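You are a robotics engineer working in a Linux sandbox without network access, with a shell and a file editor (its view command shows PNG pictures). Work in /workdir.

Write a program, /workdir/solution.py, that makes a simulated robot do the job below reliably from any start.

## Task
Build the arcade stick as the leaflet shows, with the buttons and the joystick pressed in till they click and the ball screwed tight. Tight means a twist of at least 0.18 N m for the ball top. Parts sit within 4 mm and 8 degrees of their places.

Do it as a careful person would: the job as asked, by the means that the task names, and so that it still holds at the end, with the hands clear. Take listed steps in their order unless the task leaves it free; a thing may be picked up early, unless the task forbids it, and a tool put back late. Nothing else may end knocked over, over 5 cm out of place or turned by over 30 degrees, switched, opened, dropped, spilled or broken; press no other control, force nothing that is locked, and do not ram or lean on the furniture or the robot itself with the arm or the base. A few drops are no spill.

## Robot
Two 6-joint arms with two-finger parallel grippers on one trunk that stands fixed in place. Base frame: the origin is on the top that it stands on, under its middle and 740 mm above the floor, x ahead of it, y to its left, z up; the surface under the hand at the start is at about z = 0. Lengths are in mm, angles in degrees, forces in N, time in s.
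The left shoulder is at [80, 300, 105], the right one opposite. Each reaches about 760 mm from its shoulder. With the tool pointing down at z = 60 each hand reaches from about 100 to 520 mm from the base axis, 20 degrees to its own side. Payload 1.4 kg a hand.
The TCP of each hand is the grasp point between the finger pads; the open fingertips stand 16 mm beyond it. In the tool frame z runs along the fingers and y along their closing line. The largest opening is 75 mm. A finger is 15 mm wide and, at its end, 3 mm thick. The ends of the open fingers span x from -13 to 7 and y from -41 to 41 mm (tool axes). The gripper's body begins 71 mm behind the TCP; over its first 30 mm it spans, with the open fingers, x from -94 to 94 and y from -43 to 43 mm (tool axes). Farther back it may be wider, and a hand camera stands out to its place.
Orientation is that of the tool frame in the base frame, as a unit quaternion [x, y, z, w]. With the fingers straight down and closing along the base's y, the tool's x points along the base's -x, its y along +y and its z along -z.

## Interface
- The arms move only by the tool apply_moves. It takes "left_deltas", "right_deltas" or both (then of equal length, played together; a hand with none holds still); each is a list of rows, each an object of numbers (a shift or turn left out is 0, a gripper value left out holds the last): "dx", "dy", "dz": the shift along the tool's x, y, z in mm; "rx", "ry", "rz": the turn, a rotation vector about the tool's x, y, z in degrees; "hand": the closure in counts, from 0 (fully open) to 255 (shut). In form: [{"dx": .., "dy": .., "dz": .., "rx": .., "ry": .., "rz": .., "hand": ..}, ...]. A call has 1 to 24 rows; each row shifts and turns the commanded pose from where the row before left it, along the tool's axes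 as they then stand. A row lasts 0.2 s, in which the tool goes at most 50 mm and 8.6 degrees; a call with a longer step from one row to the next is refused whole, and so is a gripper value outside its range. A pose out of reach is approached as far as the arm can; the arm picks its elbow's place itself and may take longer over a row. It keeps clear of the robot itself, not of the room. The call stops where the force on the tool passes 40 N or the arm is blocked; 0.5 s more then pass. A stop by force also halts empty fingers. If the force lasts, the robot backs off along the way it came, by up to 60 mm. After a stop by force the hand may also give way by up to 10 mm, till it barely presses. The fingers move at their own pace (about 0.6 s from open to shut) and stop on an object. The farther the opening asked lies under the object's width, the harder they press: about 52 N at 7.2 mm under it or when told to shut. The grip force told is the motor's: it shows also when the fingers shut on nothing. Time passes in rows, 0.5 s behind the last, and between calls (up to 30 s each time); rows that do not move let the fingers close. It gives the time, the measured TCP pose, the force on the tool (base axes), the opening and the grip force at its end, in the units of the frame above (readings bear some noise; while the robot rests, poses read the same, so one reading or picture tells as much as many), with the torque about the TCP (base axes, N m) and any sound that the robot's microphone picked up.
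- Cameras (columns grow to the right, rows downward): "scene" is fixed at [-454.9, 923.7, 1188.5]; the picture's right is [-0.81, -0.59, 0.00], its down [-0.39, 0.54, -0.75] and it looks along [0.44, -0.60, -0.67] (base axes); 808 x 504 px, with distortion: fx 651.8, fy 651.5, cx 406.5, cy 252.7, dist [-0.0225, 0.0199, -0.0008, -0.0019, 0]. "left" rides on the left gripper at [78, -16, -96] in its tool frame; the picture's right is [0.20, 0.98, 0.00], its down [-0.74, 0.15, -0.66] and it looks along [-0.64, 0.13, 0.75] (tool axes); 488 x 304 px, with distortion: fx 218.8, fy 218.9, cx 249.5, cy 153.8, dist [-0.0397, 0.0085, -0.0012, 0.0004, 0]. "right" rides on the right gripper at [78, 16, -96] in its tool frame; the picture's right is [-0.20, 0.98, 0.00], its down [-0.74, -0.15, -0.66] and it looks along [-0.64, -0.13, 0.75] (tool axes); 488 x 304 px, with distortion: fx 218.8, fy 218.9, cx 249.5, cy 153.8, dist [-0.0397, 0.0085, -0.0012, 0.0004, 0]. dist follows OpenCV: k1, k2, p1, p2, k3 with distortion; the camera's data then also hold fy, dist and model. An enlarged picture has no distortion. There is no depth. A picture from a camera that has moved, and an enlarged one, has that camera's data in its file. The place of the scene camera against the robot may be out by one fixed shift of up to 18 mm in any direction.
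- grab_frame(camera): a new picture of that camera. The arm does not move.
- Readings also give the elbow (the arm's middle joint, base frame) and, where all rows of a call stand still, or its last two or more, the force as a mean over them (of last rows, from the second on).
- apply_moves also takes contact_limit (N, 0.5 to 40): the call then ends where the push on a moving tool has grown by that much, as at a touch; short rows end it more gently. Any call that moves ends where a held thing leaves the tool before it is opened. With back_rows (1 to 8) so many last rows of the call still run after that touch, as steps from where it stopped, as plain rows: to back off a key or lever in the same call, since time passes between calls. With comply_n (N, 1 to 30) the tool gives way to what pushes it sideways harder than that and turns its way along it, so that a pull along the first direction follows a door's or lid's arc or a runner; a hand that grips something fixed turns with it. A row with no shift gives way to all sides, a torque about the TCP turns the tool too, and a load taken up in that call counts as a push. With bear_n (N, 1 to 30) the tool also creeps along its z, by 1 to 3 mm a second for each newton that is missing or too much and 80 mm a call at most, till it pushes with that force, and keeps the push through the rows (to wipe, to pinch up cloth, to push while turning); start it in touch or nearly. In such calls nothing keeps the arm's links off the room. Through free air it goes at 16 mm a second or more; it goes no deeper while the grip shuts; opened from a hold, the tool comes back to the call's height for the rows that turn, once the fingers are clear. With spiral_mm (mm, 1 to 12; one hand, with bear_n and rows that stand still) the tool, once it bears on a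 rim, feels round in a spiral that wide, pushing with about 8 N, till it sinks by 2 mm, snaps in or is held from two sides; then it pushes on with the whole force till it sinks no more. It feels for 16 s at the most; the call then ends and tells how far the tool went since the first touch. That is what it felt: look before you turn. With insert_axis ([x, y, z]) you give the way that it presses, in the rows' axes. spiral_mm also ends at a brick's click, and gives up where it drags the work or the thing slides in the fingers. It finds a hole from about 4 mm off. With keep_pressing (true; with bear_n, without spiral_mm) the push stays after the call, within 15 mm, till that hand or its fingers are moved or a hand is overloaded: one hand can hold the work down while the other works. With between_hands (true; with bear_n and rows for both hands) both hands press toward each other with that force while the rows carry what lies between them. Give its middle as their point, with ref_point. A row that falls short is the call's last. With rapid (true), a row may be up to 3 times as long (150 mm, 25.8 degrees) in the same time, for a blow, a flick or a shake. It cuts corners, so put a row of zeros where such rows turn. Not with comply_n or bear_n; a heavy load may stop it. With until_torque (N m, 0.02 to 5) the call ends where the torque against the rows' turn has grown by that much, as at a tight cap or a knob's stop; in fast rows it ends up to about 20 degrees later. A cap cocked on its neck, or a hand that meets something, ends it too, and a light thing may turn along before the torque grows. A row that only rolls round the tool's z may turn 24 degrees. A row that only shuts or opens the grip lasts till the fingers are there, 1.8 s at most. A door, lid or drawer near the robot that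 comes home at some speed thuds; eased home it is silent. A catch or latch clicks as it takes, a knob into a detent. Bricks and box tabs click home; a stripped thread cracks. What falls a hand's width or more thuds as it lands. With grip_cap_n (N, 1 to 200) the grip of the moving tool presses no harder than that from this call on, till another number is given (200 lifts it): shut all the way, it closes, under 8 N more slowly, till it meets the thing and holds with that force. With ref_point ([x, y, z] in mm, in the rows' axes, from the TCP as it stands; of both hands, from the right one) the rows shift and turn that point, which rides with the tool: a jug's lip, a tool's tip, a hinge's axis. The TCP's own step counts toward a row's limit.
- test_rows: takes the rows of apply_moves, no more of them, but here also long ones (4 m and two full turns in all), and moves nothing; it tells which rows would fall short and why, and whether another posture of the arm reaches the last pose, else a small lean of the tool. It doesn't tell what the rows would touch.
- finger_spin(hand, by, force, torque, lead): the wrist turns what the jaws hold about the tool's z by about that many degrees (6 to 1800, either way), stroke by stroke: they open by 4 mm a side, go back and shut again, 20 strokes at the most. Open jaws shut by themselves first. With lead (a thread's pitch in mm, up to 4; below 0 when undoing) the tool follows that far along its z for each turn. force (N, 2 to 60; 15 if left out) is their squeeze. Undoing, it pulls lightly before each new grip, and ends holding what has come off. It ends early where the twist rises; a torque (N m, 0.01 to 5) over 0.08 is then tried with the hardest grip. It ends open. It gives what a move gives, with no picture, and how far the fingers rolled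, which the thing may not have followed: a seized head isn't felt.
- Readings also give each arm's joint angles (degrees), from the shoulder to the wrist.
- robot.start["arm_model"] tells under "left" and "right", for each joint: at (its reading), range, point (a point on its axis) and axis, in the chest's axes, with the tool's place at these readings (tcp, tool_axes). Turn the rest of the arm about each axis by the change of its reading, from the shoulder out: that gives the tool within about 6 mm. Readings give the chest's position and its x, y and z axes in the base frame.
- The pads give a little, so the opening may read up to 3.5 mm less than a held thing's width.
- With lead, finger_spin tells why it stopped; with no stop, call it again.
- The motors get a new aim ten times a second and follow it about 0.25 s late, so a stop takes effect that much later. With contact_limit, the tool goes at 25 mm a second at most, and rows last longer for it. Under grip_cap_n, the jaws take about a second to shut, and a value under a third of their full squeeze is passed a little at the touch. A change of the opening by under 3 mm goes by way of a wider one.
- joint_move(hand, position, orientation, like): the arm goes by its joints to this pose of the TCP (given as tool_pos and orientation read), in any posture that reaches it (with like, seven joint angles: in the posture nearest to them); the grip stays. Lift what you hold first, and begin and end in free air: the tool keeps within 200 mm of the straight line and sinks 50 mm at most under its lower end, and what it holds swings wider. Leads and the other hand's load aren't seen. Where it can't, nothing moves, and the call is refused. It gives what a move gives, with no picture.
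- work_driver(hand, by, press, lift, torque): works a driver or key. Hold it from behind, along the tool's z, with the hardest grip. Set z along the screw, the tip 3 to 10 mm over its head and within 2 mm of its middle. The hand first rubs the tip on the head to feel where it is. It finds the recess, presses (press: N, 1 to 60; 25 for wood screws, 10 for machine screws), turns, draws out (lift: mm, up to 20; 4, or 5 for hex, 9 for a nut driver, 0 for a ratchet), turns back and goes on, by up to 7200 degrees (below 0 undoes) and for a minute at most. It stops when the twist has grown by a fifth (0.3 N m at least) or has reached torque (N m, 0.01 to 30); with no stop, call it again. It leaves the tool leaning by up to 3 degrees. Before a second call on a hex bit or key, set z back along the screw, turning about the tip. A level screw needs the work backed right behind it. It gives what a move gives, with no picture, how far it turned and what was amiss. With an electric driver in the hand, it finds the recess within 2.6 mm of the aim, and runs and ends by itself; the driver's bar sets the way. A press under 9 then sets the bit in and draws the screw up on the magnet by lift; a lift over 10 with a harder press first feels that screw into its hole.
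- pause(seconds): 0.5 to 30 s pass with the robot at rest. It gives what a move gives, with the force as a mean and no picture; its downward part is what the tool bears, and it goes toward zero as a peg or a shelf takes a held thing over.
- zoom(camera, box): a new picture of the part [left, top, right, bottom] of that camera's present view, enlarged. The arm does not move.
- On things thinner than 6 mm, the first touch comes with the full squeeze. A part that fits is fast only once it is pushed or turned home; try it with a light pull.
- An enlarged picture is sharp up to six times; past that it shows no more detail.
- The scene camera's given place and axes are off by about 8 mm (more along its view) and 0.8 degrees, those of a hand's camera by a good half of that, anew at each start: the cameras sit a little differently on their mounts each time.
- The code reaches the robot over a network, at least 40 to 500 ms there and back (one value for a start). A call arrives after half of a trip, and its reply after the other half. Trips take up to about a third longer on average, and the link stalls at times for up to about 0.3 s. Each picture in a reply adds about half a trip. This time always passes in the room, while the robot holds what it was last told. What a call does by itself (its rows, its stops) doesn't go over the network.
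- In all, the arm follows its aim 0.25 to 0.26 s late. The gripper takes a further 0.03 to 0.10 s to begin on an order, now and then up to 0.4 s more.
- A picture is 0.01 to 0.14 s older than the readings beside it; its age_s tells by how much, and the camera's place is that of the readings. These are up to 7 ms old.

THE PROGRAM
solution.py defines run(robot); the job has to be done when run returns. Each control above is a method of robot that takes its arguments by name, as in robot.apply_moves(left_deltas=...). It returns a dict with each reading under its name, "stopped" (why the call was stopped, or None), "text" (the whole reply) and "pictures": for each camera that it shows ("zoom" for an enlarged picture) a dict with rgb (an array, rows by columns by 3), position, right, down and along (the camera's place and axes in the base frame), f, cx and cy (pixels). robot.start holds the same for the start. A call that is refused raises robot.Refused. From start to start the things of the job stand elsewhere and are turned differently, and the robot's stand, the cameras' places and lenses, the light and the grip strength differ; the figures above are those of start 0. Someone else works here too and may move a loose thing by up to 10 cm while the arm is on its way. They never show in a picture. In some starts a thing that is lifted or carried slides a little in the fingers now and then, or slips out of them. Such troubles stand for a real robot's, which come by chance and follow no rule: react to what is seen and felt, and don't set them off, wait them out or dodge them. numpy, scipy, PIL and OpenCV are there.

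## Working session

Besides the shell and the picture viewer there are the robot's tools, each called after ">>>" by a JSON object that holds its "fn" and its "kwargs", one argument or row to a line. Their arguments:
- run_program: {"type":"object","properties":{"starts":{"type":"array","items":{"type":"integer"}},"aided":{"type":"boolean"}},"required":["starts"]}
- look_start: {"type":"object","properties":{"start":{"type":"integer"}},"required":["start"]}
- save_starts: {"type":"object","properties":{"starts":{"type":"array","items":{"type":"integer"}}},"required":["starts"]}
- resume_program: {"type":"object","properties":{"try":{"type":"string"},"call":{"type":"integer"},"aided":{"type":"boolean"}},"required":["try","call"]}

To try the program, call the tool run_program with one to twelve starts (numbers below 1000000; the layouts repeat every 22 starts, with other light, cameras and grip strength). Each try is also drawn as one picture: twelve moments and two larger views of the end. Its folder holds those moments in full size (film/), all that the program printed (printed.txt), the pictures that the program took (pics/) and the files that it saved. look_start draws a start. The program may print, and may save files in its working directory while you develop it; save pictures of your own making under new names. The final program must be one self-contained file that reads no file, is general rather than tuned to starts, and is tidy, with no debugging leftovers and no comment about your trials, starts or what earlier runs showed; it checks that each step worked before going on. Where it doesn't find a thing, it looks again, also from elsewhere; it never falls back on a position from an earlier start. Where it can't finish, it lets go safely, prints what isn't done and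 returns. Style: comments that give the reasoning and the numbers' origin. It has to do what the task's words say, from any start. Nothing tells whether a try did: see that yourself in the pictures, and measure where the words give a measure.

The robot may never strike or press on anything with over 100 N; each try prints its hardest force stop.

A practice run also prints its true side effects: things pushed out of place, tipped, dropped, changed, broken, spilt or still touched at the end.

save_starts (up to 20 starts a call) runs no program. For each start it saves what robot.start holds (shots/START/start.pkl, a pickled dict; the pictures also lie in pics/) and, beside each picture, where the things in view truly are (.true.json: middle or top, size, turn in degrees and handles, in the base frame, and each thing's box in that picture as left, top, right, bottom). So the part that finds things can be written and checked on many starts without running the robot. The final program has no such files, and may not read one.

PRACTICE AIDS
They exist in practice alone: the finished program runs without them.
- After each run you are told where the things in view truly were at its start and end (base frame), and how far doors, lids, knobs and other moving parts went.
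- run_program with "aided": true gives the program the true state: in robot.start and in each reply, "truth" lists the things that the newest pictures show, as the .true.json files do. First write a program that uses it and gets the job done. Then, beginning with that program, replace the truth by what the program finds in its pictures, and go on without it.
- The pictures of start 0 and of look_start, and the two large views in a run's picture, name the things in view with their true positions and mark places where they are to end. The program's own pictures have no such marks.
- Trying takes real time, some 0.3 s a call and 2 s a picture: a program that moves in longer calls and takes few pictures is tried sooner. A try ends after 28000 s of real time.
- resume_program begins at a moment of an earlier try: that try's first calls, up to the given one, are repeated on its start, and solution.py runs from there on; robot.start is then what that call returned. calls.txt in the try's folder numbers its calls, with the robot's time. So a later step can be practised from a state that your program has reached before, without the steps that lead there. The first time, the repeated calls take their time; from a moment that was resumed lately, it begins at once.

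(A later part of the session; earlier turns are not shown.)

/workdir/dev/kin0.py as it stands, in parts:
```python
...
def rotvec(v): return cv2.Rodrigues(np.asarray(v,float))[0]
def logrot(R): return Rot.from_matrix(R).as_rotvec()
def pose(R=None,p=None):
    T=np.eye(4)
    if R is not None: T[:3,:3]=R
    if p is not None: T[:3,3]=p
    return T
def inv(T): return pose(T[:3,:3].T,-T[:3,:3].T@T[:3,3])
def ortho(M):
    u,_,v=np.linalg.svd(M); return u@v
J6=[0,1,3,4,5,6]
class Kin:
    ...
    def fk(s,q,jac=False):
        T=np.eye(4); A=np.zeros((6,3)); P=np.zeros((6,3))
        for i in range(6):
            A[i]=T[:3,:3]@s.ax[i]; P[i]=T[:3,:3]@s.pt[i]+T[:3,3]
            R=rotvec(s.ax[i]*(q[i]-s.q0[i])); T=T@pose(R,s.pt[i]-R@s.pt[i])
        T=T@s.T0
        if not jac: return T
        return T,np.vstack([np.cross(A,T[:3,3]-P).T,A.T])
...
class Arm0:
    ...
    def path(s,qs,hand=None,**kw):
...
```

```bash
cd /workdir; df -h . | tail -1; cat > tmp/a1.py <<'E'
import sys; sys.path.insert(0,'dev')
from kin0 import *
np.set_printoptions(precision=2,suppress=True,linewidth=200)
for s in (1,10):
  st,calls=pickle.load(open(f'runs/007_start{s}/log.pkl','rb'))
  for side in ('right','left'):
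    k=Kin(st,side); print(s,side)
    for n,kw,r,tag in calls[:]:
        if n in('apply_moves','joint_move') and tag['side']==side:
            q=np.radians(np.array(r[side+'_joint angles'])[J6]); T=k.fk(q)
            Tm=pose(Rot.from_quat(r[side+'_orientation']).as_matrix(),r[side+'_tool_pos'])
            F,J=k.fk(q,True); J[:3]/=1000; tau=J.T@np.r_[r[side+'_force'],r[side+'_torque']]
            if s==1 or np.abs(tag['qc']-tag.get('qprev',0)).max()<1e-6: print(n[:5],'fkerr',(Tm[:3,3]-T[:3,3]).round(1),'dq',np.degrees(tag['qc']-tag.get('qprev',tag['qc'])).round(0),'c-m',np.degrees(tag['qc']-q),'tau',tau)
E
python3 tmp/a1.py | cut -c1-200
```

```text
/dev/vda        252G  1.7G   80G   2% /
1 right
joint fkerr [ 0.   0.  -0.3] dq [0. 0. 0. 0. 0. 0.] c-m [-0.08 -0.01  0.04 -0.02 -0.03  0.  ] tau [-0.03  0.21  0.08 -0.1  -0.02 -0.02]
apply fkerr [-0.1 -0.4 -0.3] dq [ 49.  10. -20.   3.   1. -53.] c-m [ 0.03  1.   -0.64  0.38  0.76 -1.31] tau [ 0.1   0.44  1.    0.86 -0.17  0.16]
apply fkerr [ 0.6 -0.2  0.4] dq [-10. -21.  35. -30.  -3. 115.] c-m [-0.22 -1.24  0.7  -1.47 -0.72  2.75] tau [-0.05 -0.4  -1.13 -0.79 -0.01  0.11]
apply fkerr [-0.2 -0.1 -0.2] dq [ 4. -8.  2. 10.  0.  1.] c-m [ 0.33 -0.66  1.08  1.95 -0.59  0.89] tau [-0.11 -0.33 -0.71 -0.5   0.06  0.05]
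apply fkerr [ 0.2  0.1 -0.2] dq [0. 0. 0. 0. 0. 0.] c-m [-0.07 -0.46 -0.22 -0.15 -0.19 -0.01] tau [-0.27  0.04 -0.13 -0.12  0.12  0.03]
apply fkerr [-0.2  0.1  0.1] dq [ 18.  -4.  -1.  10.   2. -50.] c-m [ 0.46 -0.69 -0.41  1.07  0.81 -2.05] tau [-0.2   0.11 -0.31 -0.4   0.12 -0.01]
apply fkerr [0.1 0.3 0.1] dq [-17.   8.  -8.  -6.   2. -37.] c-m [-0.26  0.65 -1.01 -1.07  0.75 -3.  ] tau [-0.27  0.52  1.2   0.87  0.    0.06]
apply fkerr [-0.1 -0.2 -0.2] dq [ 20. -20.  26.   3.  -0.  -4.] c-m [ 0.35 -1.14  1.26  0.53  0.63 -0.87] tau [ 0.13 -0.39 -0.6  -0.24 -0.03 -0.02]
apply fkerr [ 0.1 -0.2  0.1] dq [0. 0. 0. 0. 0. 0.] c-m [ 0.05 -0.34 -0.04  0.03  0.03 -0.07] tau [ 0.13 -0.02 -0.36 -0.3  -0.04 -0.03]
apply fkerr [-0.3  0.2 -0.2] dq [-23.  -5.  -0.  -8.  -5.  78.] c-m [-0.19 -0.73 -0.65 -1.03 -0.79  2.45] tau [ 0.03  0.12  0.01 -0.06  0.    0.03]
apply fkerr [-0.1  0.4  0.1] dq [ -6.  18. -12.  13.   3.  15.] c-m [-0.36  0.94 -1.45  1.91  0.68  1.71] tau [ 0.28  0.11  0.54  0.38 -0.13 -0.08]
apply fkerr [ 0.1  0.1 -0.1] dq [  9.  -2.  -3. -12.   2. -84.] c-m [ 0.47 -0.98 -0.97 -1.15  0.81 -2.4 ] tau [ 0.08  0.36  0.28 -0.   -0.09  0.04]
apply fkerr [-0.1 -0.1 -0.3] dq [0. 0. 0. 0. 0. 0.] c-m [ 0.07 -0.48 -0.17 -0.05  0.01  0.1 ] tau [ 0.21 -0.27 -0.2   0.01 -0.09  0.05]
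apply fkerr [ 0.1 -0.   0.2] dq [ 18.  16. -17.  11.  -1.  18.] c-m [ 0.34  0.97 -1.24  1.95 -0.41  2.19] tau [ 0.22  0.86  1.16  0.51 -0.02 -0.01]
apply fkerr [ 0.1 -0.   0.4] dq [-9.  2. -4.  2. -1. 45.] c-m [-0.28  1.01 -1.42  1.16 -0.71  2.53] tau [-0.07  0.82  1.23  0.67  0.17 -0.13]
apply fkerr [-0.  -0.1 -0.1] dq [-11. -14.  20. -15.  -1.   6.] c-m [-0.35 -1.15  0.99 -2.29 -1.01  1.32] tau [-0.29 -0.42 -0.97 -0.61  0.06  0.04]
apply fkerr [ 0.2 -0.1 -0.1] dq [0. 0. 0. 0. 0. 0.] c-m [ 0.05 -0.75 -0.11 -0.09 -0.01  0.12] tau [-0.1  -0.09 -0.43 -0.31  0.03  0.04]
apply fkerr [-0.1  0.2 -0.2] dq [ 18.  27. -33.  12.   2. -25.] c-m [ 0.42  1.48 -2.12  1.97  0.92 -1.68] tau [ 0.6   0.78  1.14  0.75 -0.15 -0.05]
apply fkerr [0.2 0.1 0.2] dq [-23. -21.  23.   9.   0.  18.] c-m [-0.19 -1.17  0.87  0.6   0.44  0.93] tau [-0.18 -0.23 -0.77 -0.59  0.02  0.05]
apply fkerr [-0.2  0.5 -0.2] dq [  8.  11. -11.  -5.   1. -81.] c-m [ 0.49  0.77 -0.92 -0.74  0.69 -2.56] tau [ 0.09  0.47  1.02  0.73 -0.13  0.1 ]
apply fkerr [0.  0.2 0.3] dq [0. 0. 0. 0. 0. 0.] c-m [ 0.09 -0.03 -0.22  0.06 -0.01  0.04] tau [-0.07  0.16  0.22  0.1  -0.01  0.04]
apply fkerr [-0.  -0.5 -0.4] dq [ 17. -30.  34. -13.   2. -15.] c-m [ 0.76 -1.11  1.51 -2.22  1.14 -1.15] tau [ 0.07 -0.26 -0.48 -0.2   0.04 -0.04]
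apply fkerr [ 0.4 -0.1 -0.3] dq [-19.  20. -19.   8.  -1. -33.] c-m [-0.29  1.08 -1.84  2.21 -0.45 -3.52] tau [-0.01  0.66  0.85  0.37 -0.17  0.09]
apply fkerr [-0.3  0.3  0.3] dq [ -8. -24.  18.  -5.  -3. 115.] c-m [-0.08 -1.    0.77 -0.73 -0.62  3.16] tau [ 0.09 -0.11 -0.56 -0.38 -0.06  0.08]
apply fkerr [-0.   0.6  0.2] dq [0. 0. 0. 0. 0. 0.] c-m [ 0.22 -0.2  -0.13 -0.03 -0.02  0.26] tau [-0.04 -0.01 -0.27 -0.21  0.02  0.02]
apply fkerr [0.3 0.3 0.2] dq [ 20.  31. -32.   0.   1. -15.] c-m [ 0.56  0.88 -1.38  0.63  0.92 -1.29] tau [ 0.25  0.35  0.84  0.66 -0.08 -0.03]
apply fkerr [ 0.3 -0.  -0.3] dq [-0.  1. -4. 12. -0. 52.] c-m [ 0.11  0.93 -1.18  1.44  0.48  2.85] tau [ 0.27  0.28  0.47  0.28 -0.11 -0.07]
apply fkerr [-0.   0.2 -0.3] dq [ 11.  -7.  12.  -1.   1. -67.] c-m [ 0.58 -1.13  0.57 -0.7   0.79 -2.29] tau [-0.19 -0.14 -0.96 -0.81  0.05  0.02]
apply fkerr [0.4 0.  0.4] dq [0. 0. 0. 0. 0. 0.] c-m [ 0.08 -0.63 -0.23 -0.    0.09  0.11] tau [ 0.04  0.09 -0.14 -0.2  -0.02 -0.03]
apply fkerr [ 0.3 -0.   0.5] dq [-18. -18.  18. -10.   2. -75.] c-m [-0.39 -1.06  1.06 -1.5   0.69 -3.72] tau [ 0.12 -0.29 -0.84 -0.48 -0.01 -0.07]
apply fkerr [-0.1 -0.1 -0.2] dq [-47.  29. -23.  11.  -3.  75.] c-m [-0.18  0.99 -1.26  1.08 -0.83  1.5 ] tau [ 0.15  0.43  1.07  0.74 -0.07  0.06]
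1 left
joint fkerr [ 0.2  0.5 -0. ] dq [0. 0. 0. 0. 0. 0.] c-m [-0.04 -0.01 -0.02  0.03  0.01 -0.02] tau [-0.17  0.22 -0.05 -0.23  0.08 -0.02]
apply fkerr [-0.3  0.5 -0.6] dq [ 69.  18. -32.   5.   0.  27.] c-m [-0.16  1.38 -0.96  0.68  0.46  0.88] tau [ 0.35  0.69  1.38  1.26  0.04 -0.15]
apply fkerr [ 0.3 -0.1 -0.1] dq [ -11.  -21.   35.  -18.    2. -100.] c-m [-0.37 -1.58  0.98 -1.32  0.76 -3.25] tau [-0.04 -0.3  -1.02 -0.83  0.01 -0.17]
apply fkerr [ 0.2 -0.   0.2] dq [  4. -18.  13.   3.  -1.  64.] c-m [ 0.42 -1.27  0.96  0.6  -0.11  2.78] tau [-0.21 -0.27 -0.68 -0.46  0.15 -0.05]
apply fkerr [ 0.5 -0.1  0.3] dq [0. 0. 0. 0. 0. 0.] c-m [-0.18 -0.77 -0.04 -0.1   0.09 -0.12] tau [-0.08  0.01 -0.33 -0.32  0.02 -0.03]
apply fkerr [ 0.2  0.3 -0.3] dq [-13.   4.  -5.  -7.   0.  -2.] c-m [-0.61  0.91 -0.97 -1.5   0.16 -0.91] tau [-0.01  0.74  1.35  0.83 -0.12  0.13]
apply fkerr [ 0.1  0.5 -0.5] dq [-2. -5. -0. 20. -2. 65.] c-m [-0.65 -1.3  -0.8   1.04 -0.63  2.57] tau [ 0.16  0.28  0.32  0.01  0.01 -0.03]
apply fkerr [-0.3  0.2 -0.4] dq [  1.  -3.   4. -12.   2. -72.] c-m [-0.22 -1.37  1.12 -1.12  0.57 -3.13] tau [ 0.   -0.17 -0.75 -0.55 -0.01  0.02]
apply fkerr [0.3 0.4 0.1] dq [0. 0. 0. 0. 0. 0.] c-m [-0.32 -0.27 -0.08  0.08 -0.03 -0.33] tau [ 0.03  0.12 -0.19 -0.28 -0.02 -0.02]
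apply fkerr [ 0.5 -0.1  0.3] dq [ 23.  18. -10.  -5.  -1.  27.] c-m [-0.23  0.95 -1.42 -0.64 -0.57  0.9 ] tau [-0.14  0.96  1.59  0.93  0.11 -0.03]
apply fkerr [ 0.4  0.1 -0. ] dq [-17. -33.  29.  -4.   5. -76.] c-m [-0.92 -1.34  1.51 -1.25  0.48 -3.78] tau [ 0.22 -0.28 -0.78 -0.47 -0.13 -0.06]
apply fkerr [0.1 0.1 0.4] dq [ 14.  36. -46.  19.  -5.  85.] c-m [ 0.16  0.44 -0.26  0.92 -0.64  3.08] tau [-0.05  0.34  1.07  0.92  0.07 -0.05]
apply fkerr [ 0.1  0.  -0.2] dq [0. 0. 0. 0. 0. 0.] c-m [-0.24  0.04  0.24 -0.38 -0.24 -0.32] tau [ 0.24  0.03  0.24  0.25 -0.11  0.  ]
apply fkerr [-0.3 -0.2 -0.2] dq [-20. -12.  26.  -3.   0.  38.] c-m [-0.4  -1.36  0.95 -0.7  -0.41  1.24] tau [-0.13 -0.11 -1.03 -0.83  0.02  0.08]
apply fkerr [ 0.  -0.1 -0. ] dq [   9.   14.  -18.    5.    1. -105.] c-m [ 0.24  1.17 -1.    0.68  0.28 -2.99] tau [-0.38  0.34  1.02  0.77  0.07  0.08]
apply fkerr [0.3 0.1 0.4] dq [-18. -19.  26. -16.  -1.  87.] c-m [-0.71 -1.26  0.94 -1.19 -0.79  2.09] tau [ 0.38 -0.11 -0.91 -0.75 -0.2   0.09]
apply fkerr [ 0.3  0.1 -0.4] dq [0. 0. 0. 0. 0. 0.] c-m [-0.21 -0.66 -0.06 -0.19 -0.09 -0.31] tau [-0.16 -0.05 -0.29 -0.2   0.04  0.03]
apply fkerr [ 0.2 -0.2 -0.1] dq [ 18. -18.  13.   2.  -2.  52.] c-m [ 0.49 -1.07  1.28  0.43 -0.42  3.5 ] tau [ 0.06 -0.04 -0.41 -0.36 -0.03  0.07]
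apply fkerr [-0.1 -0.1 -0.4] dq [  -5.   39.  -39.   -3.    4. -137.] c-m [-0.45  0.94 -0.75 -1.03  0.48 -3.36] tau [ 0.18  0.71  1.5   1.12 -0.2   0.21]
apply fkerr [-0.2  0.1 -0.3] dq [  7. -19.  14.   7.  -3.  75.] c-m [ 0.21 -1.33  1.29  0.63 -0.66  2.76] tau [-0.16 -0.09 -0.72 -0.68  0.1   0.02]
apply fkerr [ 0.4  0.3 -0. ] dq [0. 0. 0. 0. 0. 0.] c-m [-0.19 -0.73  0.39 -0.17  0.04 -0.24] tau [-0.11  0.05 -0.26 -0.32  0.02  0.03]
apply fkerr [0.5 0.  0.1] dq [  1.  34. -39.   9.   2. -63.] c-m [ 0.12  1.3  -1.41  1.1   0.72 -2.86] tau [-0.36  1.26  1.47  0.95 -0.01  0.12]
apply fkerr [ 0.2  0.4 -0.3] dq [-23.  -7.  13.   0.  -1.  33.] c-m [-0.49 -1.64  0.63  0.26 -0.37  1.68] tau [-0.43 -0.58 -1.27 -1.03  0.12 -0.05]
apply fkerr [ 0.2  0.1 -0.2] dq [ 28. -30.  34. -17.   1. -19.] c-m [ 0.21 -1.6   1.73 -2.06  0.82 -1.61] tau [ 0.07 -0.41 -0.87 -0.51  0.01 -0.03]
apply fkerr [ 0.2  0.3 -0.2] dq [0. 0. 0. 0. 0. 0.] c-m [-0.19 -0.7   0.43 -0.26 -0.08 -0.21] tau [-0.32 -0.06 -0.2  -0.17  0.15 -0.03]
apply fkerr [0.6 0.1 0.3] dq [-17.  -7.  15. -12.  -1.  23.] c-m [-0.61 -1.1   0.96 -1.75 -0.65  1.74] tau [ 0.1  -0.42 -0.95 -0.52 -0.07  0.04]
apply fkerr [ 0.2  0.2 -0.4] dq [  6.   7. -17.  24.   1. -82.] c-m [ 0.2   0.87 -1.04  1.33  0.53 -2.85] tau [-0.15  0.46  1.08  0.62 -0.1   0.14]
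apply fkerr [ 0.2 -0.3  0.5] dq [  6.  -5.  13. -22.   2.  -7.] c-m [ 0.25 -1.51  1.47 -3.18  0.95 -1.35] tau [ 0.09  0.07 -0.6  -0.55  0.01 -0.12]
apply fkerr [0.4 0.  0.2] dq [0. 0. 0. 0. 0. 0.] c-m [-0.15 -0.61  0.37 -0.38 -0.05 -0.25] tau [ 0.15 -0.09 -0.23 -0.13 -0.09 -0.02]
apply fkerr [-0.4 -0.1 -0.1] dq [  8.  31. -41.  22.  -3.  56.] c-m [ 0.22  0.71 -0.78  1.73 -0.58  3.15] tau [-0.74  0.27  0.93  0.81  0.28  0.04]
apply fkerr [ 0.2  0.  -0.3] dq [-66.  -5.  14.   3.  -1.  33.] c-m [-0.64 -1.31  0.68  0.63 -0.89  0.98] tau [-0.25 -0.04 -0.88 -0.89  0.05 -0.01]
10 right
apply fkerr [0.  0.3 0.1] dq [0. 0. 0. 0. 0. 0.] c-m [-0.03 -0.57 -0.02  0.17 -0.06  0.06] tau [-0.29  0.02 -0.21 -0.19  0.11  0.05]
apply fkerr [-0.2 -0.2 -0.5] dq [0. 0. 0. 0. 0. 0.] c-m [ 0.1   0.09 -0.37 -0.08  0.14  0.26] tau [ 0.03  0.29  0.57  0.28  0.07 -0.07]
apply fkerr [-0.1 -0.3  0.1] dq [0. 0. 0. 0. 0. 0.] c-m [ 0.03 -0.29 -0.75  0.25  0.14  0.06] tau [-0.1   0.17  0.34  0.19  0.03  0.01]
apply fkerr [-0.4  0.1 -0.6] dq [0. 0. 0. 0. 0. 0.] c-m [-0.09  0.24 -1.18  0.7  -0.13 -0.  ] tau [ 0.06  0.54  0.77  0.36  0.07 -0.08]
apply fkerr [ 0.   0.1 -0. ] dq [0. 0. 0. 0. 0. 0.] c-m [-0.1  -0.28 -0.71  0.3  -0.07 -0.03] tau [ 0.08  0.14 -0.03 -0.15 -0.04  0.03]
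apply fkerr [-0.1  0.  -0.1] dq [0. 0. 0. 0. 0. 0.] c-m [-0.34 -0.21 -0.35  0.12 -0.13 -0.37] tau [-0.08  0.23  0.48  0.29 -0.03  0.06]
apply fkerr [ 0.1 -0.1 -0.4] dq [0. 0. 0. 0. 0. 0.] c-m [-0.09 -0.84 -0.11  0.39 -0.11 -0.11] tau [-0.05  0.07 -0.24 -0.28  0.03 -0.03]
10 left
apply fkerr [-0.2  0.3 -0.4] dq [0. 0. 0. 0. 0. 0.] c-m [-0.15  0.28 -0.11 -0.13 -0.06  0.06] tau [ 0.07  0.24  0.26  0.07 -0.04 -0.03]
apply fkerr [-0.2 -0.1 -0.2] dq [0. 0. 0. 0. 0. 0.] c-m [-0.04  0.41  0.04 -0.17 -0.07  0.04] tau [-0.64 -0.5  -0.62 -0.28  0.28 -0.08]
apply fkerr [0.2 0.1 0.1] dq [0. 0. 0. 0. 0. 0.] c-m [-0.11  0.21  0.1  -0.06 -0.04 -0.13] tau [ 0.24 -0.27 -0.56 -0.4  -0.05 -0.06]
apply fkerr [ 0.   0.1 -0.5] dq [0. 0. 0. 0. 0. 0.] c-m [-0.07  0.11 -0.29 -0.16 -0.06 -0.06] tau [-0.31  0.01  0.53  0.57  0.1   0.05]
apply fkerr [-0.2 -0.   0.3] dq [0. 0. 0. 0. 0. 0.] c-m [-0.21 -0.78  0.41 -0.26  0.07 -0.02] tau [ 0.36  0.27  0.1  -0.12 -0.17  0.02]
apply fkerr [-0.1 -0.2 -0. ] dq [0. 0. 0. 0. 0. 0.] c-m [-0.02 -0.48  0.1  -0.26  0.13  0.08] tau [-0.01  0.07  0.23  0.16 -0.01  0.04]
apply fkerr [-0.3  0.1 -0.6] dq [0. 0. 0. 0. 0. 0.] c-m [-0.1  -0.8  -0.08 -0.2  -0.27  0.02] tau [-0.05  0.3   0.23 -0.    0.07 -0.05]
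```

```bash
cd /workdir; python3 -c "
import pickle,numpy as np,cv2
ims=[]
for s in (1,10,15):
    st,calls=pickle.load(open(f'runs/007_start{s}/log.pkl','rb'))
    P=[list(r['pictures'].values())[0] for n,k,r,t in calls if n=='grab_frame']
    print({k:v for k,v in P[0].items() if k!='rgb'})
    ims.append(np.hstack([P[i]['rgb'] for i in (1,14,40)]))
cv2.imwrite('tmp/a.png',np.vstack(ims)[...,::-1])
print([r.keys() for n,k,r,t in calls if n=='grab_frame'][0])
"
```

```text
{'position': array([349.5, -93.7, 236.7]), 'right': array([-0.9955,  0.0058, -0.0945]), 'down': array([-0.0655,  0.6778,  0.7323]), 'along': array([ 0.0683,  0.7352, -0.6744]), 'f': 218.8, 'cx': 249.5, 'cy': 153.8, 'fy': 218.9, 'dist': array([-0.0397,  0.0085, -0.0012,  0.0004,  0.    ]), 'model': 'radial', 'age_s': 0.037}
{'position': array([ 346.1, -105.9,  234.5]), 'right': array([-0.9952,  0.0319, -0.0926]), 'down': array([-0.0462,  0.6798,  0.7319]), 'along': array([ 0.0863,  0.7327, -0.675 ]), 'f': 218.8, 'cx': 249.5, 'cy': 153.8, 'fy': 218.9, 'dist': array([-0.0397,  0.0085, -0.0012,  0.0004,  0.    ]), 'model': 'radial', 'age_s': 0.103}
{'position': array([ 346.6, -106.3,  235. ]), 'right': array([-0.9953,  0.0396, -0.0881]), 'down': array([-0.0378,  0.679 ,  0.7332]), 'along': array([ 0.0888,  0.7331, -0.6743]), 'f': 218.8, 'cx': 249.5, 'cy': 153.8, 'fy': 218.9, 'dist': array([-0.0397,  0.0085, -0.0012,  0.0004,  0.    ]), 'model': 'radial', 'age_s': 0.048}
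dict_keys(['stopped', 'text', 'taken', 'truth', 'pictures'])
```

View /workdir/tmp/a.png

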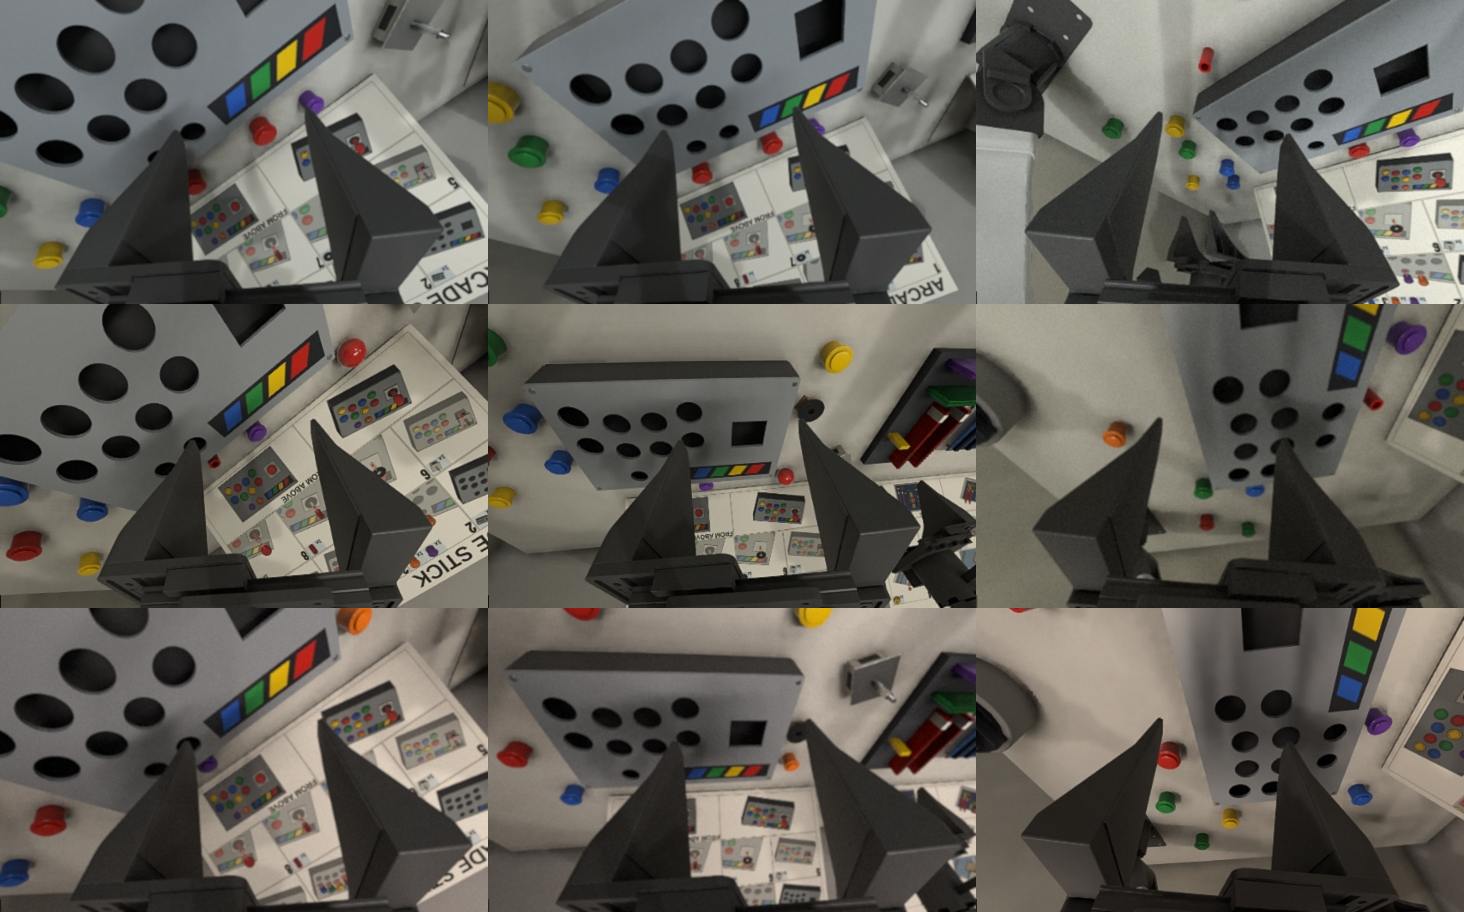

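```bash
cd /workdir; cat > dev/vis0.py <<'E'
from kin0 import *
class View:
    def __init__(s,p):
        s.rgb=p['rgb']; s.h,s.w=s.rgb.shape[:2]
        s.T=pose(ortho(np.column_stack([p['right'],p['down'],p['along']])),p['position'])
        s.K=np.array([[p['f'],0,p['cx']],[0,p.get('fy',p['f']),p['cy']],[0,0,1]]); s.f=p['f']
        s.dist=np.array(p.get('dist',np.zeros(5)),float)
        im=cv2.GaussianBlur(s.rgb.astype(np.float32),(0,0),.7); s.im=im
        s.grey=im.mean(2); s.val=im.max(2)
    def proj(s,P,T=None):
        T=s.T if T is None else T
        C=(np.asarray(P,float)-T[:3,3])@T[:3,:3]; z=np.maximum(C[...,2],1); x=C[...,0]/z; y=C[...,1]/z
        k1,k2,p1,p2,_=s.dist; r=np.minimum(x*x+y*y,3); g=1+k1*r+k2*r*r
        return np.stack([s.K[0,2]+s.K[0,0]*(x*g+2*p1*x*y+p2*(r+2*x*x)),s.K[1,2]+s.K[1,1]*(y*g+p1*(r+2*y*y)+2*p2*x*y)],-1)
    def rays(s,uv,T=None):
        T=s.T if T is None else T
        n=cv2.undistortPoints(np.asarray(uv,float).reshape(-1,1,2),s.K,s.dist).reshape(-1,2)
        return np.c_[n,np.ones(len(n))]@T[:3,:3].T
    def onplane(s,uv,z,T=None):
        T=s.T if T is None else T
        d=s.rays(uv,T); return T[:3,3]+d*((z-T[2,3])/np.minimum(d[:,2],-1e-3))[:,None]
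def samp(im,uv):
    uv=np.asarray(uv,np.float32); sh=uv.shape[:-1]; uv=uv.reshape(sh[0],-1,2)
    o=cv2.remap(im,uv[...,0],uv[...,1],cv2.INTER_LINEAR,borderMode=cv2.BORDER_REPLICATE)
    return o.reshape(sh+im.shape[2:])
HOLES=[(26,60.5,12.2),(68,60.5,12.2),(-16,-4,15.2),(26,8,15.2),(68,8,15.2),(110,-4,15.2),(-16,-48,15.2),(26,-36,15.2),(68,-36,15.2),(110,-48,15.2)]
def circ(x,y,r,n):
    a=np.arange(n)*2*np.pi/n; N=np.c_[np.cos(a),np.sin(a),0*a]; return np.array([x,y,0])+r*N,N
def poly(c,step):
    P=[];N=[]; c=np.array(c,float)
    for a,b in zip(c,np.roll(c,-1,0)):
        L=np.linalg.norm(b-a); n=max(2,int(L/step)); t=(2+(L-4)*(np.arange(n)+.5)/n)/L
        P.append(a+np.outer(t,b-a)); N.append(np.tile([(b-a)[1]/L,-(b-a)[0]/L],(n,1)))
    P=np.vstack(P);N=np.vstack(N); return np.c_[P,0*P[:,0]],np.c_[N,0*P[:,0]]
def rect(x,y,w,h): return [(x-w/2,y-h/2),(x+w/2,y-h/2),(x+w/2,y+h/2),(x-w/2,y+h/2)]
def case_edges(eye,G):
    # eye in the case frame; returns P,N(outward),sign(+1: brighter outside), id
    out=[]
    for i,(x,y,r) in enumerate(G['holes']): out.append((*circ(x,y,r,32),1,i,True))
    out.append((*poly(rect(*G['sq']),4),1,10,True))
    out.append((*poly(rect(*G['strip']),5),1,11,False))
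    for j,x in enumerate(G['px']):
        y=G['py'];w=G['pw']/2;h=G['ph']/2;k=G['pk']
        out.append((*poly([(x-w-k,y-h),(x+w-k,y-h),(x+w+k,y+h),(x-w+k,y+h)],4),-1,12+j,False))
    P=np.vstack([o[0] for o in out]);N=np.vstack([o[1] for o in out])
    S,I,H=[np.concatenate([np.full(len(o[0]),o[k]) for o in out]) for k in (2,3,4)]
    far=H&(((eye-P)*N).sum(1)<0)
    return P,N,S,I,far
G0=dict(holes=HOLES,sq=(-89,-10,45.4,45.4),strip=(-65,62.5,130,30),px=[-105,-78,-51,-24],py=62.5,pw=20,ph=21.5,pk=5,t=3)
def find_edges(im,uv,n,sign,L):
    t=np.arange(-L-1,L+1.01,.5); pr=samp(im,uv[:,None]+n[:,None]*t[None,:,None])
    g=(pr[:,2:]-pr[:,:-2])*sign[:,None]; t=t[1:-1]
    sc=g*np.exp(-.5*(t/L)**2); sc[:,1:-1]*=(g[:,1:-1]>=g[:,2:])&(g[:,1:-1]>=g[:,:-2]); sc[:,[0,-1]]=-1e9
    j=sc.argmax(1); i=np.arange(len(uv)); a,b,c=g[i,j-1],g[i,j],g[i,j+1]
    return t[j]+.5*np.clip(.5*(a-c)/np.minimum(a-2*b+c,-1e-6),-.5,.5),np.where(sc[i,j]>0,b,0)
def step(T,x): return T@pose(rotvec(x[3:6]),x[:3])
def refine(v,T,G=G0,Ls=(8,5,3,2,2),mask=None):
    b=0
    for L in Ls:
        P,N,S,I,far=case_edges(T[:3,3],G); P=P.copy(); P[far,2]-=G['t']
        uv=v.proj(P,T); tn=v.proj(P+np.cross([0,0,1],N)*.1,T)-uv; n=np.c_[tn[:,1],-tn[:,0]]; n/=np.linalg.norm(n,axis=1)[:,None]+1e-9
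        n*=np.sign(((v.proj(P+N*.1,T)-uv)*n).sum(1))[:,None]
        ok=(uv>3).all(1)&(uv<[v.w-4,v.h-4]).all(1)&(((P-T[:3,3])@T[:3,2])>20)
        if mask is not None: ok&=samp(mask,uv[:,None])[:,0]<.5
        if ok.sum()<30: return None
        P,S,I,far,uv,n=P[ok],S[ok],I[ok],far[ok],uv[ok],n[ok]
        d,g=find_edges(v.val,uv,n,S,L); good=g>3; tgt=uv+n*d[:,None]
        for it in range(4):
            u0=v.proj(P,T); r=((tgt-u0)*n).sum(1)-b*S
            eps=np.array([.05]*3+[2e-4]*3)
            J=np.column_stack([((v.proj(P,step(T,np.eye(6)[k]*eps[k]))-u0)*n).sum(1)/eps[k] for k in range(6)]+[S])
            w=good/(1+(r/(L/6))**2)*np.where(far,.3,1)
            A=J.T@(J*w[:,None])+np.diag([1e-4]*3+[1]*3+[1]); x=np.linalg.solve(A,J.T@(w*r)); T=step(T,x); b+=x[6]
    inl=good&(np.abs(r)<.8)
    return dict(T=T,b=b,n=inl.sum(),frac=inl.mean(),rms=np.sqrt((r[inl]**2).mean()) if inl.any() else 9,A=A,P=P,I=I,far=far,tgt=tgt,nrm=n,S=S,inl=inl,r=r)
def coarse(v,T0,mask=None):
    # try small turns of the camera; score: dark inside the holes against their rings
    best=[]
    C=np.array([[x,y,0] for x,y,r in HOLES]+[[-99,-20,0],[-79,0,0],[-99,0,0],[-79,-20,0]],float); rr=np.array([r+5 for x,y,r in HOLES]+[0]*4)
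    ring=np.array([[[np.cos(a),np.sin(a),0] for a in np.arange(6)*np.pi/3]])*rr[:,None,None]+C[:,None]
    for k in range(4):
        sg=np.sign(C[10+k,:2]-[-89,-10]); ring[10+k]=C[10+k]+np.array([[sg[0]*18,0,0],[0,sg[1]*18,0],[sg[0]*18,sg[1]*18,0]]*2)
    lg=np.log(cv2.GaussianBlur(v.val,(0,0),1.5)+5)
    g=np.mgrid[-36:37:3,-36:37:3].reshape(2,-1).T.astype(float)
    for roll in (-6,-3,0,3,6):
      for dz in (-12,0,12):
        T=step(T0,np.array([0,0,dz,0,0,np.radians(roll)])); u=v.proj(C,T); w=v.proj(ring,T)
        U=u[None]+g[:,None]; W=w[None]+g[:,None,None]
        c=np.clip(samp(lg,W).min(2)-samp(lg,U),-.2,.7)*((U>0)&(U<[v.w,v.h])).all(2)
        sc=c.sum(1)-.0002*(g**2).sum(1); j=sc.argmax(); best.append((sc[j],step(T,np.array([0,0,0,g[j,1]/v.f,-g[j,0]/v.f,0]))))
    best.sort(key=lambda b:-b[0]); return [b[1] for b in best[:4]]
E
cat > tmp/a2.py <<'E'
import sys; sys.path.insert(0,'dev')
from vis0 import *
np.set_printoptions(precision=2,suppress=True,linewidth=200)
out={}
for s in (1,10,15):
  st,calls=pickle.load(open(f'runs/007_start{s}/log.pkl','rb'))
  c=[t for t in st['truth'] if 'case' in t['name']][0]; C=pose(rotvec([0,0,np.radians(c['yaw'])]),c['centre'][:2]+[52])
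  D=[]
  for n,kw,r,tag in calls:
    if n!='grab_frame': last=r; continue
    side=kw['camera']; v=View(r['pictures'][side]); T0=inv(C)@v.T
    res=[x for x in (refine(v,T) for T in coarse(v,T0)) if x]
    if not res: continue
    x=max(res,key=lambda x:x['n']); T=C@x['T']
    Tm=pose(Rot.from_quat(last[side+'_orientation']).as_matrix(),last[side+'_tool_pos'])
    q=np.array(last[side+'_joint angles'])[J6]
    e=np.degrees(logrot(T[:3,:3]@v.T[:3,:3].T)); tcp=(T@inv(v.T)@Tm)[:3,3]-Tm[:3,3]
    if s==1: print(side[0],q.round(0),'n',x['n'],round(x['frac'],2),round(x['rms'],2),'b',round(x['b'],2),'rot',e,'cam',(T[:3,3]-v.T[:3,3]).round(1),'tcp',tcp.round(1))
    D.append(dict(side=side,q=q,Tm=Tm,Tc=v.T,x=x,v=v,tag=tag))
  out[s]=(st,C,D)
pickle.dump(out,open('tmp/pnp.pkl','wb'))
E
time python3 tmp/a2.py
```

```text
r [ 50.  34.  54.  84.  90. -51.] n 281 0.93 0.26 b -0.11 rot [-1.34  0.57  1.11] cam [-3.1  4.5 -2.3] tcp [-5.7  2.5 -4.5]
r [39. 15. 87. 55. 88. 59.] n 348 0.82 0.37 b -0.28 rot [-1.91  0.02  1.2 ] cam [ 6.2 -2.6 -5.1] tcp [ 6.6 -3.4 -4.4]
r [42.  6. 88. 62. 88. 63.] n 468 0.96 0.34 b -0.26 rot [-1.67  0.04  0.87] cam [ 8.1 -3.6 -4.9] tcp [ 8.2 -4.5 -4.6]
r [43.  6. 90. 64. 88. 64.] n 472 0.95 0.35 b -0.26 rot [-1.63  0.1   1.09] cam [ 6.9 -3.  -5.4] tcp [ 7.1 -3.8 -5. ]
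r [60.  2. 89. 74. 89. 15.] n 387 0.76 0.39 b -0.18 rot [-1.22  0.4   1.04] cam [ 5.4  1.4 -2.5] tcp [ 3.6  1.1 -4.4]
r [ 44.  10.  82.  70.  90. -20.] n 347 0.88 0.35 b -0.07 rot [-0.94  0.52  1.3 ] cam [-0.8  4.2 -1.4] tcp [-3.3  4.5 -3.4]
r [ 63.  -9. 106.  71.  90. -26.] n 310 0.61 0.37 b -0.19 rot [-1.3   0.72  1.04] cam [ 0.3  2.  -2.4] tcp [-2.4  0.7 -4.8]
r [ 63. -10. 107.  72.  91. -27.] n 306 0.6 0.38 b -0.15 rot [-1.43  0.72  1.24] cam [-0.6  2.7 -1.9] tcp [-3.6  1.2 -4.5]
r [ 41. -14. 107.  65.  87.  49.] n 448 0.88 0.38 b -0.28 rot [-1.65  0.19  1.13] cam [ 5.8 -0.7 -3.7] tcp [ 5.6 -1.1 -3.9]
r [34.  2. 96. 75. 88. 64.] n 387 0.9 0.31 b -0.26 rot [-1.08  0.39  1.21] cam [ 5.5 -3.  -4. ] tcp [ 5.8 -3.3 -3.7]
r [ 42.   2.  93.  66.  90. -16.] n 384 0.82 0.38 b -0.05 rot [-0.76  0.76  1.01] cam [ 1.6  2.6 -2. ] tcp [-0.6  2.9 -4. ]
r [ 43.   1.  92.  65.  91. -18.] n 376 0.84 0.39 b -0.0 rot [-0.96  0.56  1.23] cam [ 1.1  3.2 -1.7] tcp [-1.2  3.7 -3.8]
r [61. 16. 77. 75. 90. -2.] n 335 0.75 0.4 b -0.24 rot [-1.43  0.14  1.14] cam [ 3.6  2.8 -3. ] tcp [ 1.9  2.1 -5.1]
r [52. 19. 73. 77. 90. 42.] n 437 0.86 0.37 b -0.28 rot [-1.59  0.05  1.34] cam [ 6.8 -0.4 -3.7] tcp [ 6.5 -0.7 -4. ]
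r [42.  7. 91. 65. 89. 50.] n 445 0.91 0.37 b -0.26 rot [-1.65  0.18  1.21] cam [ 6.3 -1.4 -3.9] tcp [ 6.3 -1.8 -3.9]
r [41.  6. 92. 63. 88. 51.] n 449 0.91 0.37 b -0.24 rot [-1.51  0.15  1.03] cam [ 6.9 -1.9 -4.1] tcp [ 6.9 -2.4 -4.1]
r [59. 31. 61. 73. 88. 28.] n 272 0.71 0.38 b -0.29 rot [-1.49  0.08  1.11] cam [ 7.   0.3 -3.6] tcp [ 5.9 -0.1 -5.1]
r [37. 13. 81. 83. 89. 43.] n 470 0.93 0.32 b -0.22 rot [-1.12  0.11  1.07] cam [ 5.3  0.7 -3.8] tcp [ 5.5  0.3 -3.5]
r [ 44.  22.  72.  80.  90. -35.] n 397 0.92 0.31 b -0.1 rot [-0.73  0.76  0.82] cam [-1.1  3.1 -2. ] tcp [-3.5  2.5 -3.5]
r [ 44.  22.  71.  79.  91. -37.] n 387 0.9 0.31 b -0.11 rot [-0.94  0.57  1.02] cam [-1.2  4.1 -2.1] tcp [-3.6  3.3 -3.8]
r [ 61.  -6. 104.  68.  91. -51.] n 316 0.8 0.33 b -0.1 rot [-1.35  0.71  1.  ] cam [-3.2  1.2 -5.1] tcp [-5.8 -0.8 -7.2]
r [ 43.  12.  88.  72.  91. -82.] n 371 0.73 0.4 b -0.08 rot [-0.79  1.29  1.12] cam [-4.2  1.2 -5.3] tcp [-7.9 -0.6 -5.8]
r [ 35.  -9. 102.  70.  89.  27.] n 416 0.82 0.39 b -0.15 rot [-1.14  0.3   1.3 ] cam [ 5.1  0.3 -2.5] tcp [ 4.6  1.  -3.1]
r [ 35. -10. 103.  70.  88.  30.] n 410 0.81 0.38 b -0.16 rot [-1.    0.31  1.14] cam [ 5.2  0.5 -2.3] tcp [ 4.7  1.1 -3. ]
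r [55. 20. 73. 70. 88. 17.] n 320 0.77 0.35 b -0.13 rot [-1.35 -0.12  0.96] cam [ 4.6  1.5 -3.6] tcp [ 3.8  1.2 -4.8]
r [55. 21. 68. 81. 89. 65.] n 385 0.76 0.39 b -0.15 rot [-1.42  0.09  1.41] cam [ 7.3 -3.9 -5.4] tcp [ 7.6 -4.2 -5. ]
r [66. 16. 78. 82. 89.  3.] n 309 0.62 0.37 b -0.49 rot [-1.44  0.71  0.86] cam [ 4.4  3.2 -2.2] tcp [ 2.3  1.7 -4.5]
r [66. 16. 79. 81. 90.  0.] n 306 0.62 0.35 b -0.5 rot [-1.46  0.63  1.19] cam [ 3.7  2.9 -2.3] tcp [ 1.3  1.6 -4.6]
r [ 48.  -2.  96.  72.  92. -70.] n 435 0.88 0.32 b -0.1 rot [-1.06  1.02  1.36] cam [-5.4  2.9 -5.3] tcp [-9.   0.9 -6.7]
l [69. 41. 45. 83. 89. 26.] n 268 0.64 0.34 b -0.12 rot [ 1.53 -2.71  2.45] cam [ -7.2  -8.8 -10.5] tcp [-0.9 -3.2 -8.3]
l [ 59.  23.  78.  68.  91. -70.] n 284 0.82 0.3 b -0.47 rot [ 0.96 -2.69  2.65] cam [-12.8  -2.6  -0.5] tcp [-4.8 -2.3 -3.2]
l [ 62.   5.  91.  69.  90. -12.] n 405 0.8 0.35 b -0.07 rot [ 1.37 -2.83  3.05] cam [-8.1 -7.1 -5. ] tcp [ 0.1 -2.3 -4.2]
l [62.  5. 92. 70. 90. -9.] n 387 0.76 0.34 b -0.04 rot [ 1.34 -2.81  2.79] cam [-8.9 -7.2 -5.6] tcp [-1.1 -2.8 -4.9]
l [ 50.   8.  87.  64.  90. -11.] n 406 0.82 0.36 b -0.17 rot [ 1.44 -1.99  3.05] cam [-8.1 -8.  -2.7] tcp [-1.8 -2.6 -2.2]
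l [48.  5. 87. 82. 90. 51.] n 409 0.81 0.36 b -0.2 rot [ 2.1  -1.9   2.32] cam [-0.9 -6.7 -8.8] tcp [ 1.4  0.1 -5.3]
l [ 48.   3.  89.  72.  90. -16.] n 406 0.8 0.36 b -0.1 rot [ 1.65 -2.33  3.19] cam [-9.5 -8.7 -2.4] tcp [-2.2 -3.1 -2. ]
l [ 48.   2.  90.  71.  91. -18.] n 406 0.8 0.36 b -0.1 rot [ 1.57 -2.47  3.19] cam [-9.4 -8.3 -2.5] tcp [-1.9 -2.6 -1.8]
l [71. 18. 82. 66. 90.  7.] n 306 0.71 0.39 b -0.22 rot [ 1.31 -2.86  2.96] cam [-6.9 -7.8 -7.8] tcp [ 1.  -2.9 -6.5]
l [ 55. -13. 108.  63.  94. -65.] n 461 0.92 0.32 b -0.21 rot [ 0.52 -2.5   3.03] cam [-13.8  -3.3  -0. ] tcp [-5.2 -2.5 -0.9]
l [68. 21. 64. 80. 90. 14.] n 456 0.9 0.36 b -0.15 rot [ 1.21 -2.98  2.82] cam [-6.9 -7.4 -9.7] tcp [ 0.5 -2.1 -7.2]
l [68. 22. 63. 81. 90. 17.] n 461 0.91 0.36 b -0.19 rot [ 1.19 -2.89  2.75] cam [-7.6 -7.5 -9.8] tcp [-0.5 -2.5 -7.5]
l [48. 11. 88. 79. 90. 54.] n 370 0.74 0.36 b -0.13 rot [ 2.16 -2.12  2.22] cam [-1.1 -6.5 -9.9] tcp [ 1.4  0.1 -6.1]
l [ 57.  22.  72.  82.  90. -47.] n 405 0.88 0.33 b -0.23 rot [ 1.31 -3.5   2.91] cam [-12.3  -4.4  -1.5] tcp [-2.3 -2.2 -3.3]
l [40.  6. 95. 68. 90. 36.] n 363 0.75 0.37 b -0.26 rot [ 2.06 -1.57  2.52] cam [-1.1 -6.6 -6.4] tcp [ 0.9  0.5 -3.6]
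l [39.  5. 96. 67. 89. 38.] n 349 0.72 0.34 b -0.21 rot [ 2.07 -1.48  2.63] cam [-0.7 -6.9 -6.3] tcp [ 1.2  0.4 -3.8]
l [ 56. -12. 108.  69.  88.  86.] n 366 0.74 0.35 b -0.25 rot [ 1.23 -1.5   2.68] cam [ 2.3 -3.1 -9.2] tcp [ 3.3  2.2 -6.7]
l [ 52.  25.  71.  67.  91. -44.] n 273 0.71 0.33 b -0.24 rot [ 1.17 -2.43  2.93] cam [-12.3  -5.7  -0.6] tcp [-4.1 -3.  -1.7]
l [59.  8. 84. 72. 90. 24.] n 452 0.89 0.37 b -0.25 rot [ 1.61 -2.3   2.92] cam [-3.3 -8.2 -8. ] tcp [ 2.1 -1.4 -5.7]
l [60.  8. 84. 73. 89. 27.] n 425 0.84 0.35 b -0.26 rot [ 1.65 -2.14  2.87] cam [-3.9 -8.6 -7.5] tcp [ 1.3 -2.  -5.6]
l [ 60.  39.  47.  81.  90. -33.] n 232 0.87 0.25 b -0.54 rot [ 1.25 -2.95  3.17] cam [-11.5  -5.6  -2.9] tcp [-2.1 -2.6 -3.9]
l [38. 36. 58. 82. 90. -5.] n 291 0.68 0.31 b -0.18 rot [ 2.5  -2.1   2.46] cam [-4.5 -8.4 -3.7] tcp [ 0.6 -1.1 -2.5]
l [ 65.   5.  91.  67.  90. -20.] n 400 0.83 0.34 b -0.13 rot [ 1.17 -2.57  3.25] cam [-10.1  -6.7  -4.2] tcp [-1.6 -3.3 -4.6]
l [ 65.   4.  92.  65.  91. -22.] n 385 0.81 0.34 b -0.09 rot [ 1.1  -2.64  3.06] cam [-10.4  -6.7  -3.9] tcp [-2.  -3.5 -4.1]
l [ 48.  -3. 107.  54.  91.  -1.] n 322 0.63 0.33 b -0.01 rot [ 1.59 -1.86  3.01] cam [-6.  -7.7 -3.1] tcp [-0.6 -1.5 -2. ]
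l [ 53.   2.  92.  76.  91. -78.] n 393 0.81 0.29 b -0.16 rot [ 0.94 -2.86  2.97] cam [-12.4  -0.8   1.8] tcp [-3.5 -0.7 -0.8]
l [ 59.  -0. 102.  58.  92. -87.] n 310 0.82 0.32 b -0.24 rot [ 0.54 -2.06  3.08] cam [-11.    0.8   0.4] tcp [-3.5 -0.2 -1.6]
l [ 59.  -1. 103.  55.  94. -88.] n 314 0.82 0.3 b -0.27 rot [ 0.35 -2.21  3.  ] cam [-12.1   0.5   0.4] tcp [-4.2 -0.5 -1.3]
l [ 66.  29.  63.  75.  91. -36.] n 273 0.92 0.27 b -0.57 rot [ 1.04 -3.11  2.91] cam [-10.4  -4.9  -3.3] tcp [-1.  -2.4 -4. ]
real	0m18.876s
user	0m16.919s
sys	0m2.035s
```

```bash
cd /workdir; cat > tmp/a3.py <<'E'
import sys; sys.path.insert(0,'dev')
from vis0 import *
import json
from scipy.optimize import least_squares
np.set_printoptions(precision=2,suppress=True,linewidth=200)
im=cv2.imread('runs/004_start1/z5.png')
c=np.float32([[970-808,324],[1250-808,26],[1445-808,177],[1171-808,497]])
M=np.float32([[-140,88],[140,88],[140,-88],[-140,-88]]);k=5
dst=np.float32([[(x+150)*k,(98-y)*k] for x,y in M])
H=cv2.getPerspectiveTransform(c,dst)
# refine by outline
for it in range(3):
    w=cv2.warpPerspective(im,H,(300*k,196*k),flags=cv2.INTER_CUBIC).astype(np.float32)
    g=cv2.GaussianBlur(w.mean(2),(0,0),1.5)
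    lines=[]
    for a,b,sg in ((0,1,1),(1,2,1),(2,3,-1),(3,0,1)):
        A,B=dst[a],dst[b]; t=np.linspace(.05,.95,80)[:,None]; uv=A+t*(B-A); d=(B-A)/np.linalg.norm(B-A); n=np.tile([d[1],-d[0]],(80,1))
        o,s=find_edges(g,uv,n,np.full(80,sg),12); p=uv+n*o[:,None]
        vx,vy,x0,y0=cv2.fitLine(p[s>1].astype(np.float32),cv2.DIST_HUBER,0.5,.01,.01).ravel(); lines.append(np.cross([x0,y0,1],[x0+vx*100,y0+vy*100,1]))
    cs=np.array([np.cross(lines[i-1],lines[i]) for i in range(4)]); cs=np.float32(cs[:,:2]/cs[:,2:]); print(cs-dst)
    H=cv2.getPerspectiveTransform(cs,dst)@H
w=cv2.warpPerspective(im,H,(300*k,196*k),flags=cv2.INTER_CUBIC); cv2.imwrite('tmp/a.png',w)
g=cv2.GaussianBlur(w.astype(np.float32).max(2),(0,0),1.5)
px=lambda P:np.c_[(P[:,0]+150)*k,(98-P[:,1])*k]
for x,y,r in HOLES:
    P,N=circ(x,y,r,72); n=N[:,:2]*[1,-1]; o,s=find_edges(g,px(P),n,np.ones(72),10); Q=P[:,:2]+N[:,:2]*o[:,None]/k
    # wall shows on the far side: model it as a shifted circle
    f=lambda p:np.linalg.norm(Q-p[:2],axis=1)-p[2]+np.maximum(0,N[:,:2]@p[3:5])
    print(x,y,least_squares(f,[x,y,r,.3,.8],loss='soft_l1',f_scale=.1).x)
def sides(c,sg):
    c=np.array(c,float); o_=[]
    for a,b in zip(c,np.roll(c,-1,0)):
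        t=np.linspace(.2,.8,20)[:,None];P=a+t*(b-a); N=np.array([(b-a)[1],-(b-a)[0]])/np.linalg.norm(b-a)
        o,s=find_edges(g,px(P),np.tile(N*[1,-1],(20,1)),np.full(20,sg),10); o_.append((P+N*o[:,None]/k)[[2,17]].ravel())
    print(np.array(o_).ravel())
sides(rect(*G0['sq']),1); sides(rect(*G0['strip']),1)
for x in G0['px']:
    y=62.5;w_=10;h=10.75;k_=5; sides([(x-w_-k_,y-h),(x+w_-k_,y-h),(x+w_+k_,y+h),(x-w_+k_,y+h)],-1)
E
python3 tmp/a3.py
```

```text
[[-9.3  -4.81]
 [10.21 -7.12]
 [ 8.46  7.88]
 [ 8.04 -1.11]]
[[  2.03  -0.33]
 [  2.91  -0.  ]
 [ -1.05  -0.33]
 [-25.89  -0.16]]
[[-0.67  0.11]
 [-2.52  0.19]
 [ 0.37  0.39]
 [-2.2   0.35]]
26 60.5 [26.83 59.95 12.05  0.6   0.32]
68 60.5 [68.29 60.05 12.07 -0.29  0.1 ]
-16 -4 [-14.77  -3.77  15.04   0.53   0.97]
26 8 [26.84  8.1  15.01  0.65  0.74]
68 8 [68.46  8.12 15.02  1.    1.17]
110 -4 [110.07  -3.8   15.01   0.94   1.16]
-16 -48 [-14.69 -47.54  14.95   0.37   0.44]
26 -36 [ 26.85 -35.61  15.     0.64   0.83]
68 -36 [ 68.34 -35.67  14.93   0.2    0.48]
110 -48 [109.92 -47.55  14.92   0.25   0.46]
[ -99.75  -32.11  -78.25  -32.08  -64.94  -20.75  -65.11    0.75  -78.25   12.29  -99.75   11.33 -111.71    0.75 -111.3   -20.75]
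[ -95.79   47.09  -34.21   47.11   -0.13   55.39   -0.26   69.61  -34.21   76.91  -95.79   76.89 -129.1    69.61 -129.06   55.39]
[-114.74   51.29 -105.26   51.28  -96.49   57.    -91.65   67.13  -95.26   72.53 -104.74   72.51 -111.31   66.98 -116.13   56.83]
[-87.74  51.29 -78.26  51.27 -69.43  56.97 -64.54  67.08 -68.26  72.65 -77.74  72.61 -84.24  66.95 -89.09  56.81]
[-60.74  51.34 -51.26  51.37 -42.36  56.94 -37.46  67.05 -41.26  72.5  -50.74  72.52 -57.11  66.88 -62.05  56.8 ]
[-33.74  51.33 -24.26  51.33 -15.39  56.95 -10.43  67.04 -14.26  72.61 -23.74  72.57 -30.06  66.86 -35.02  56.78]
```

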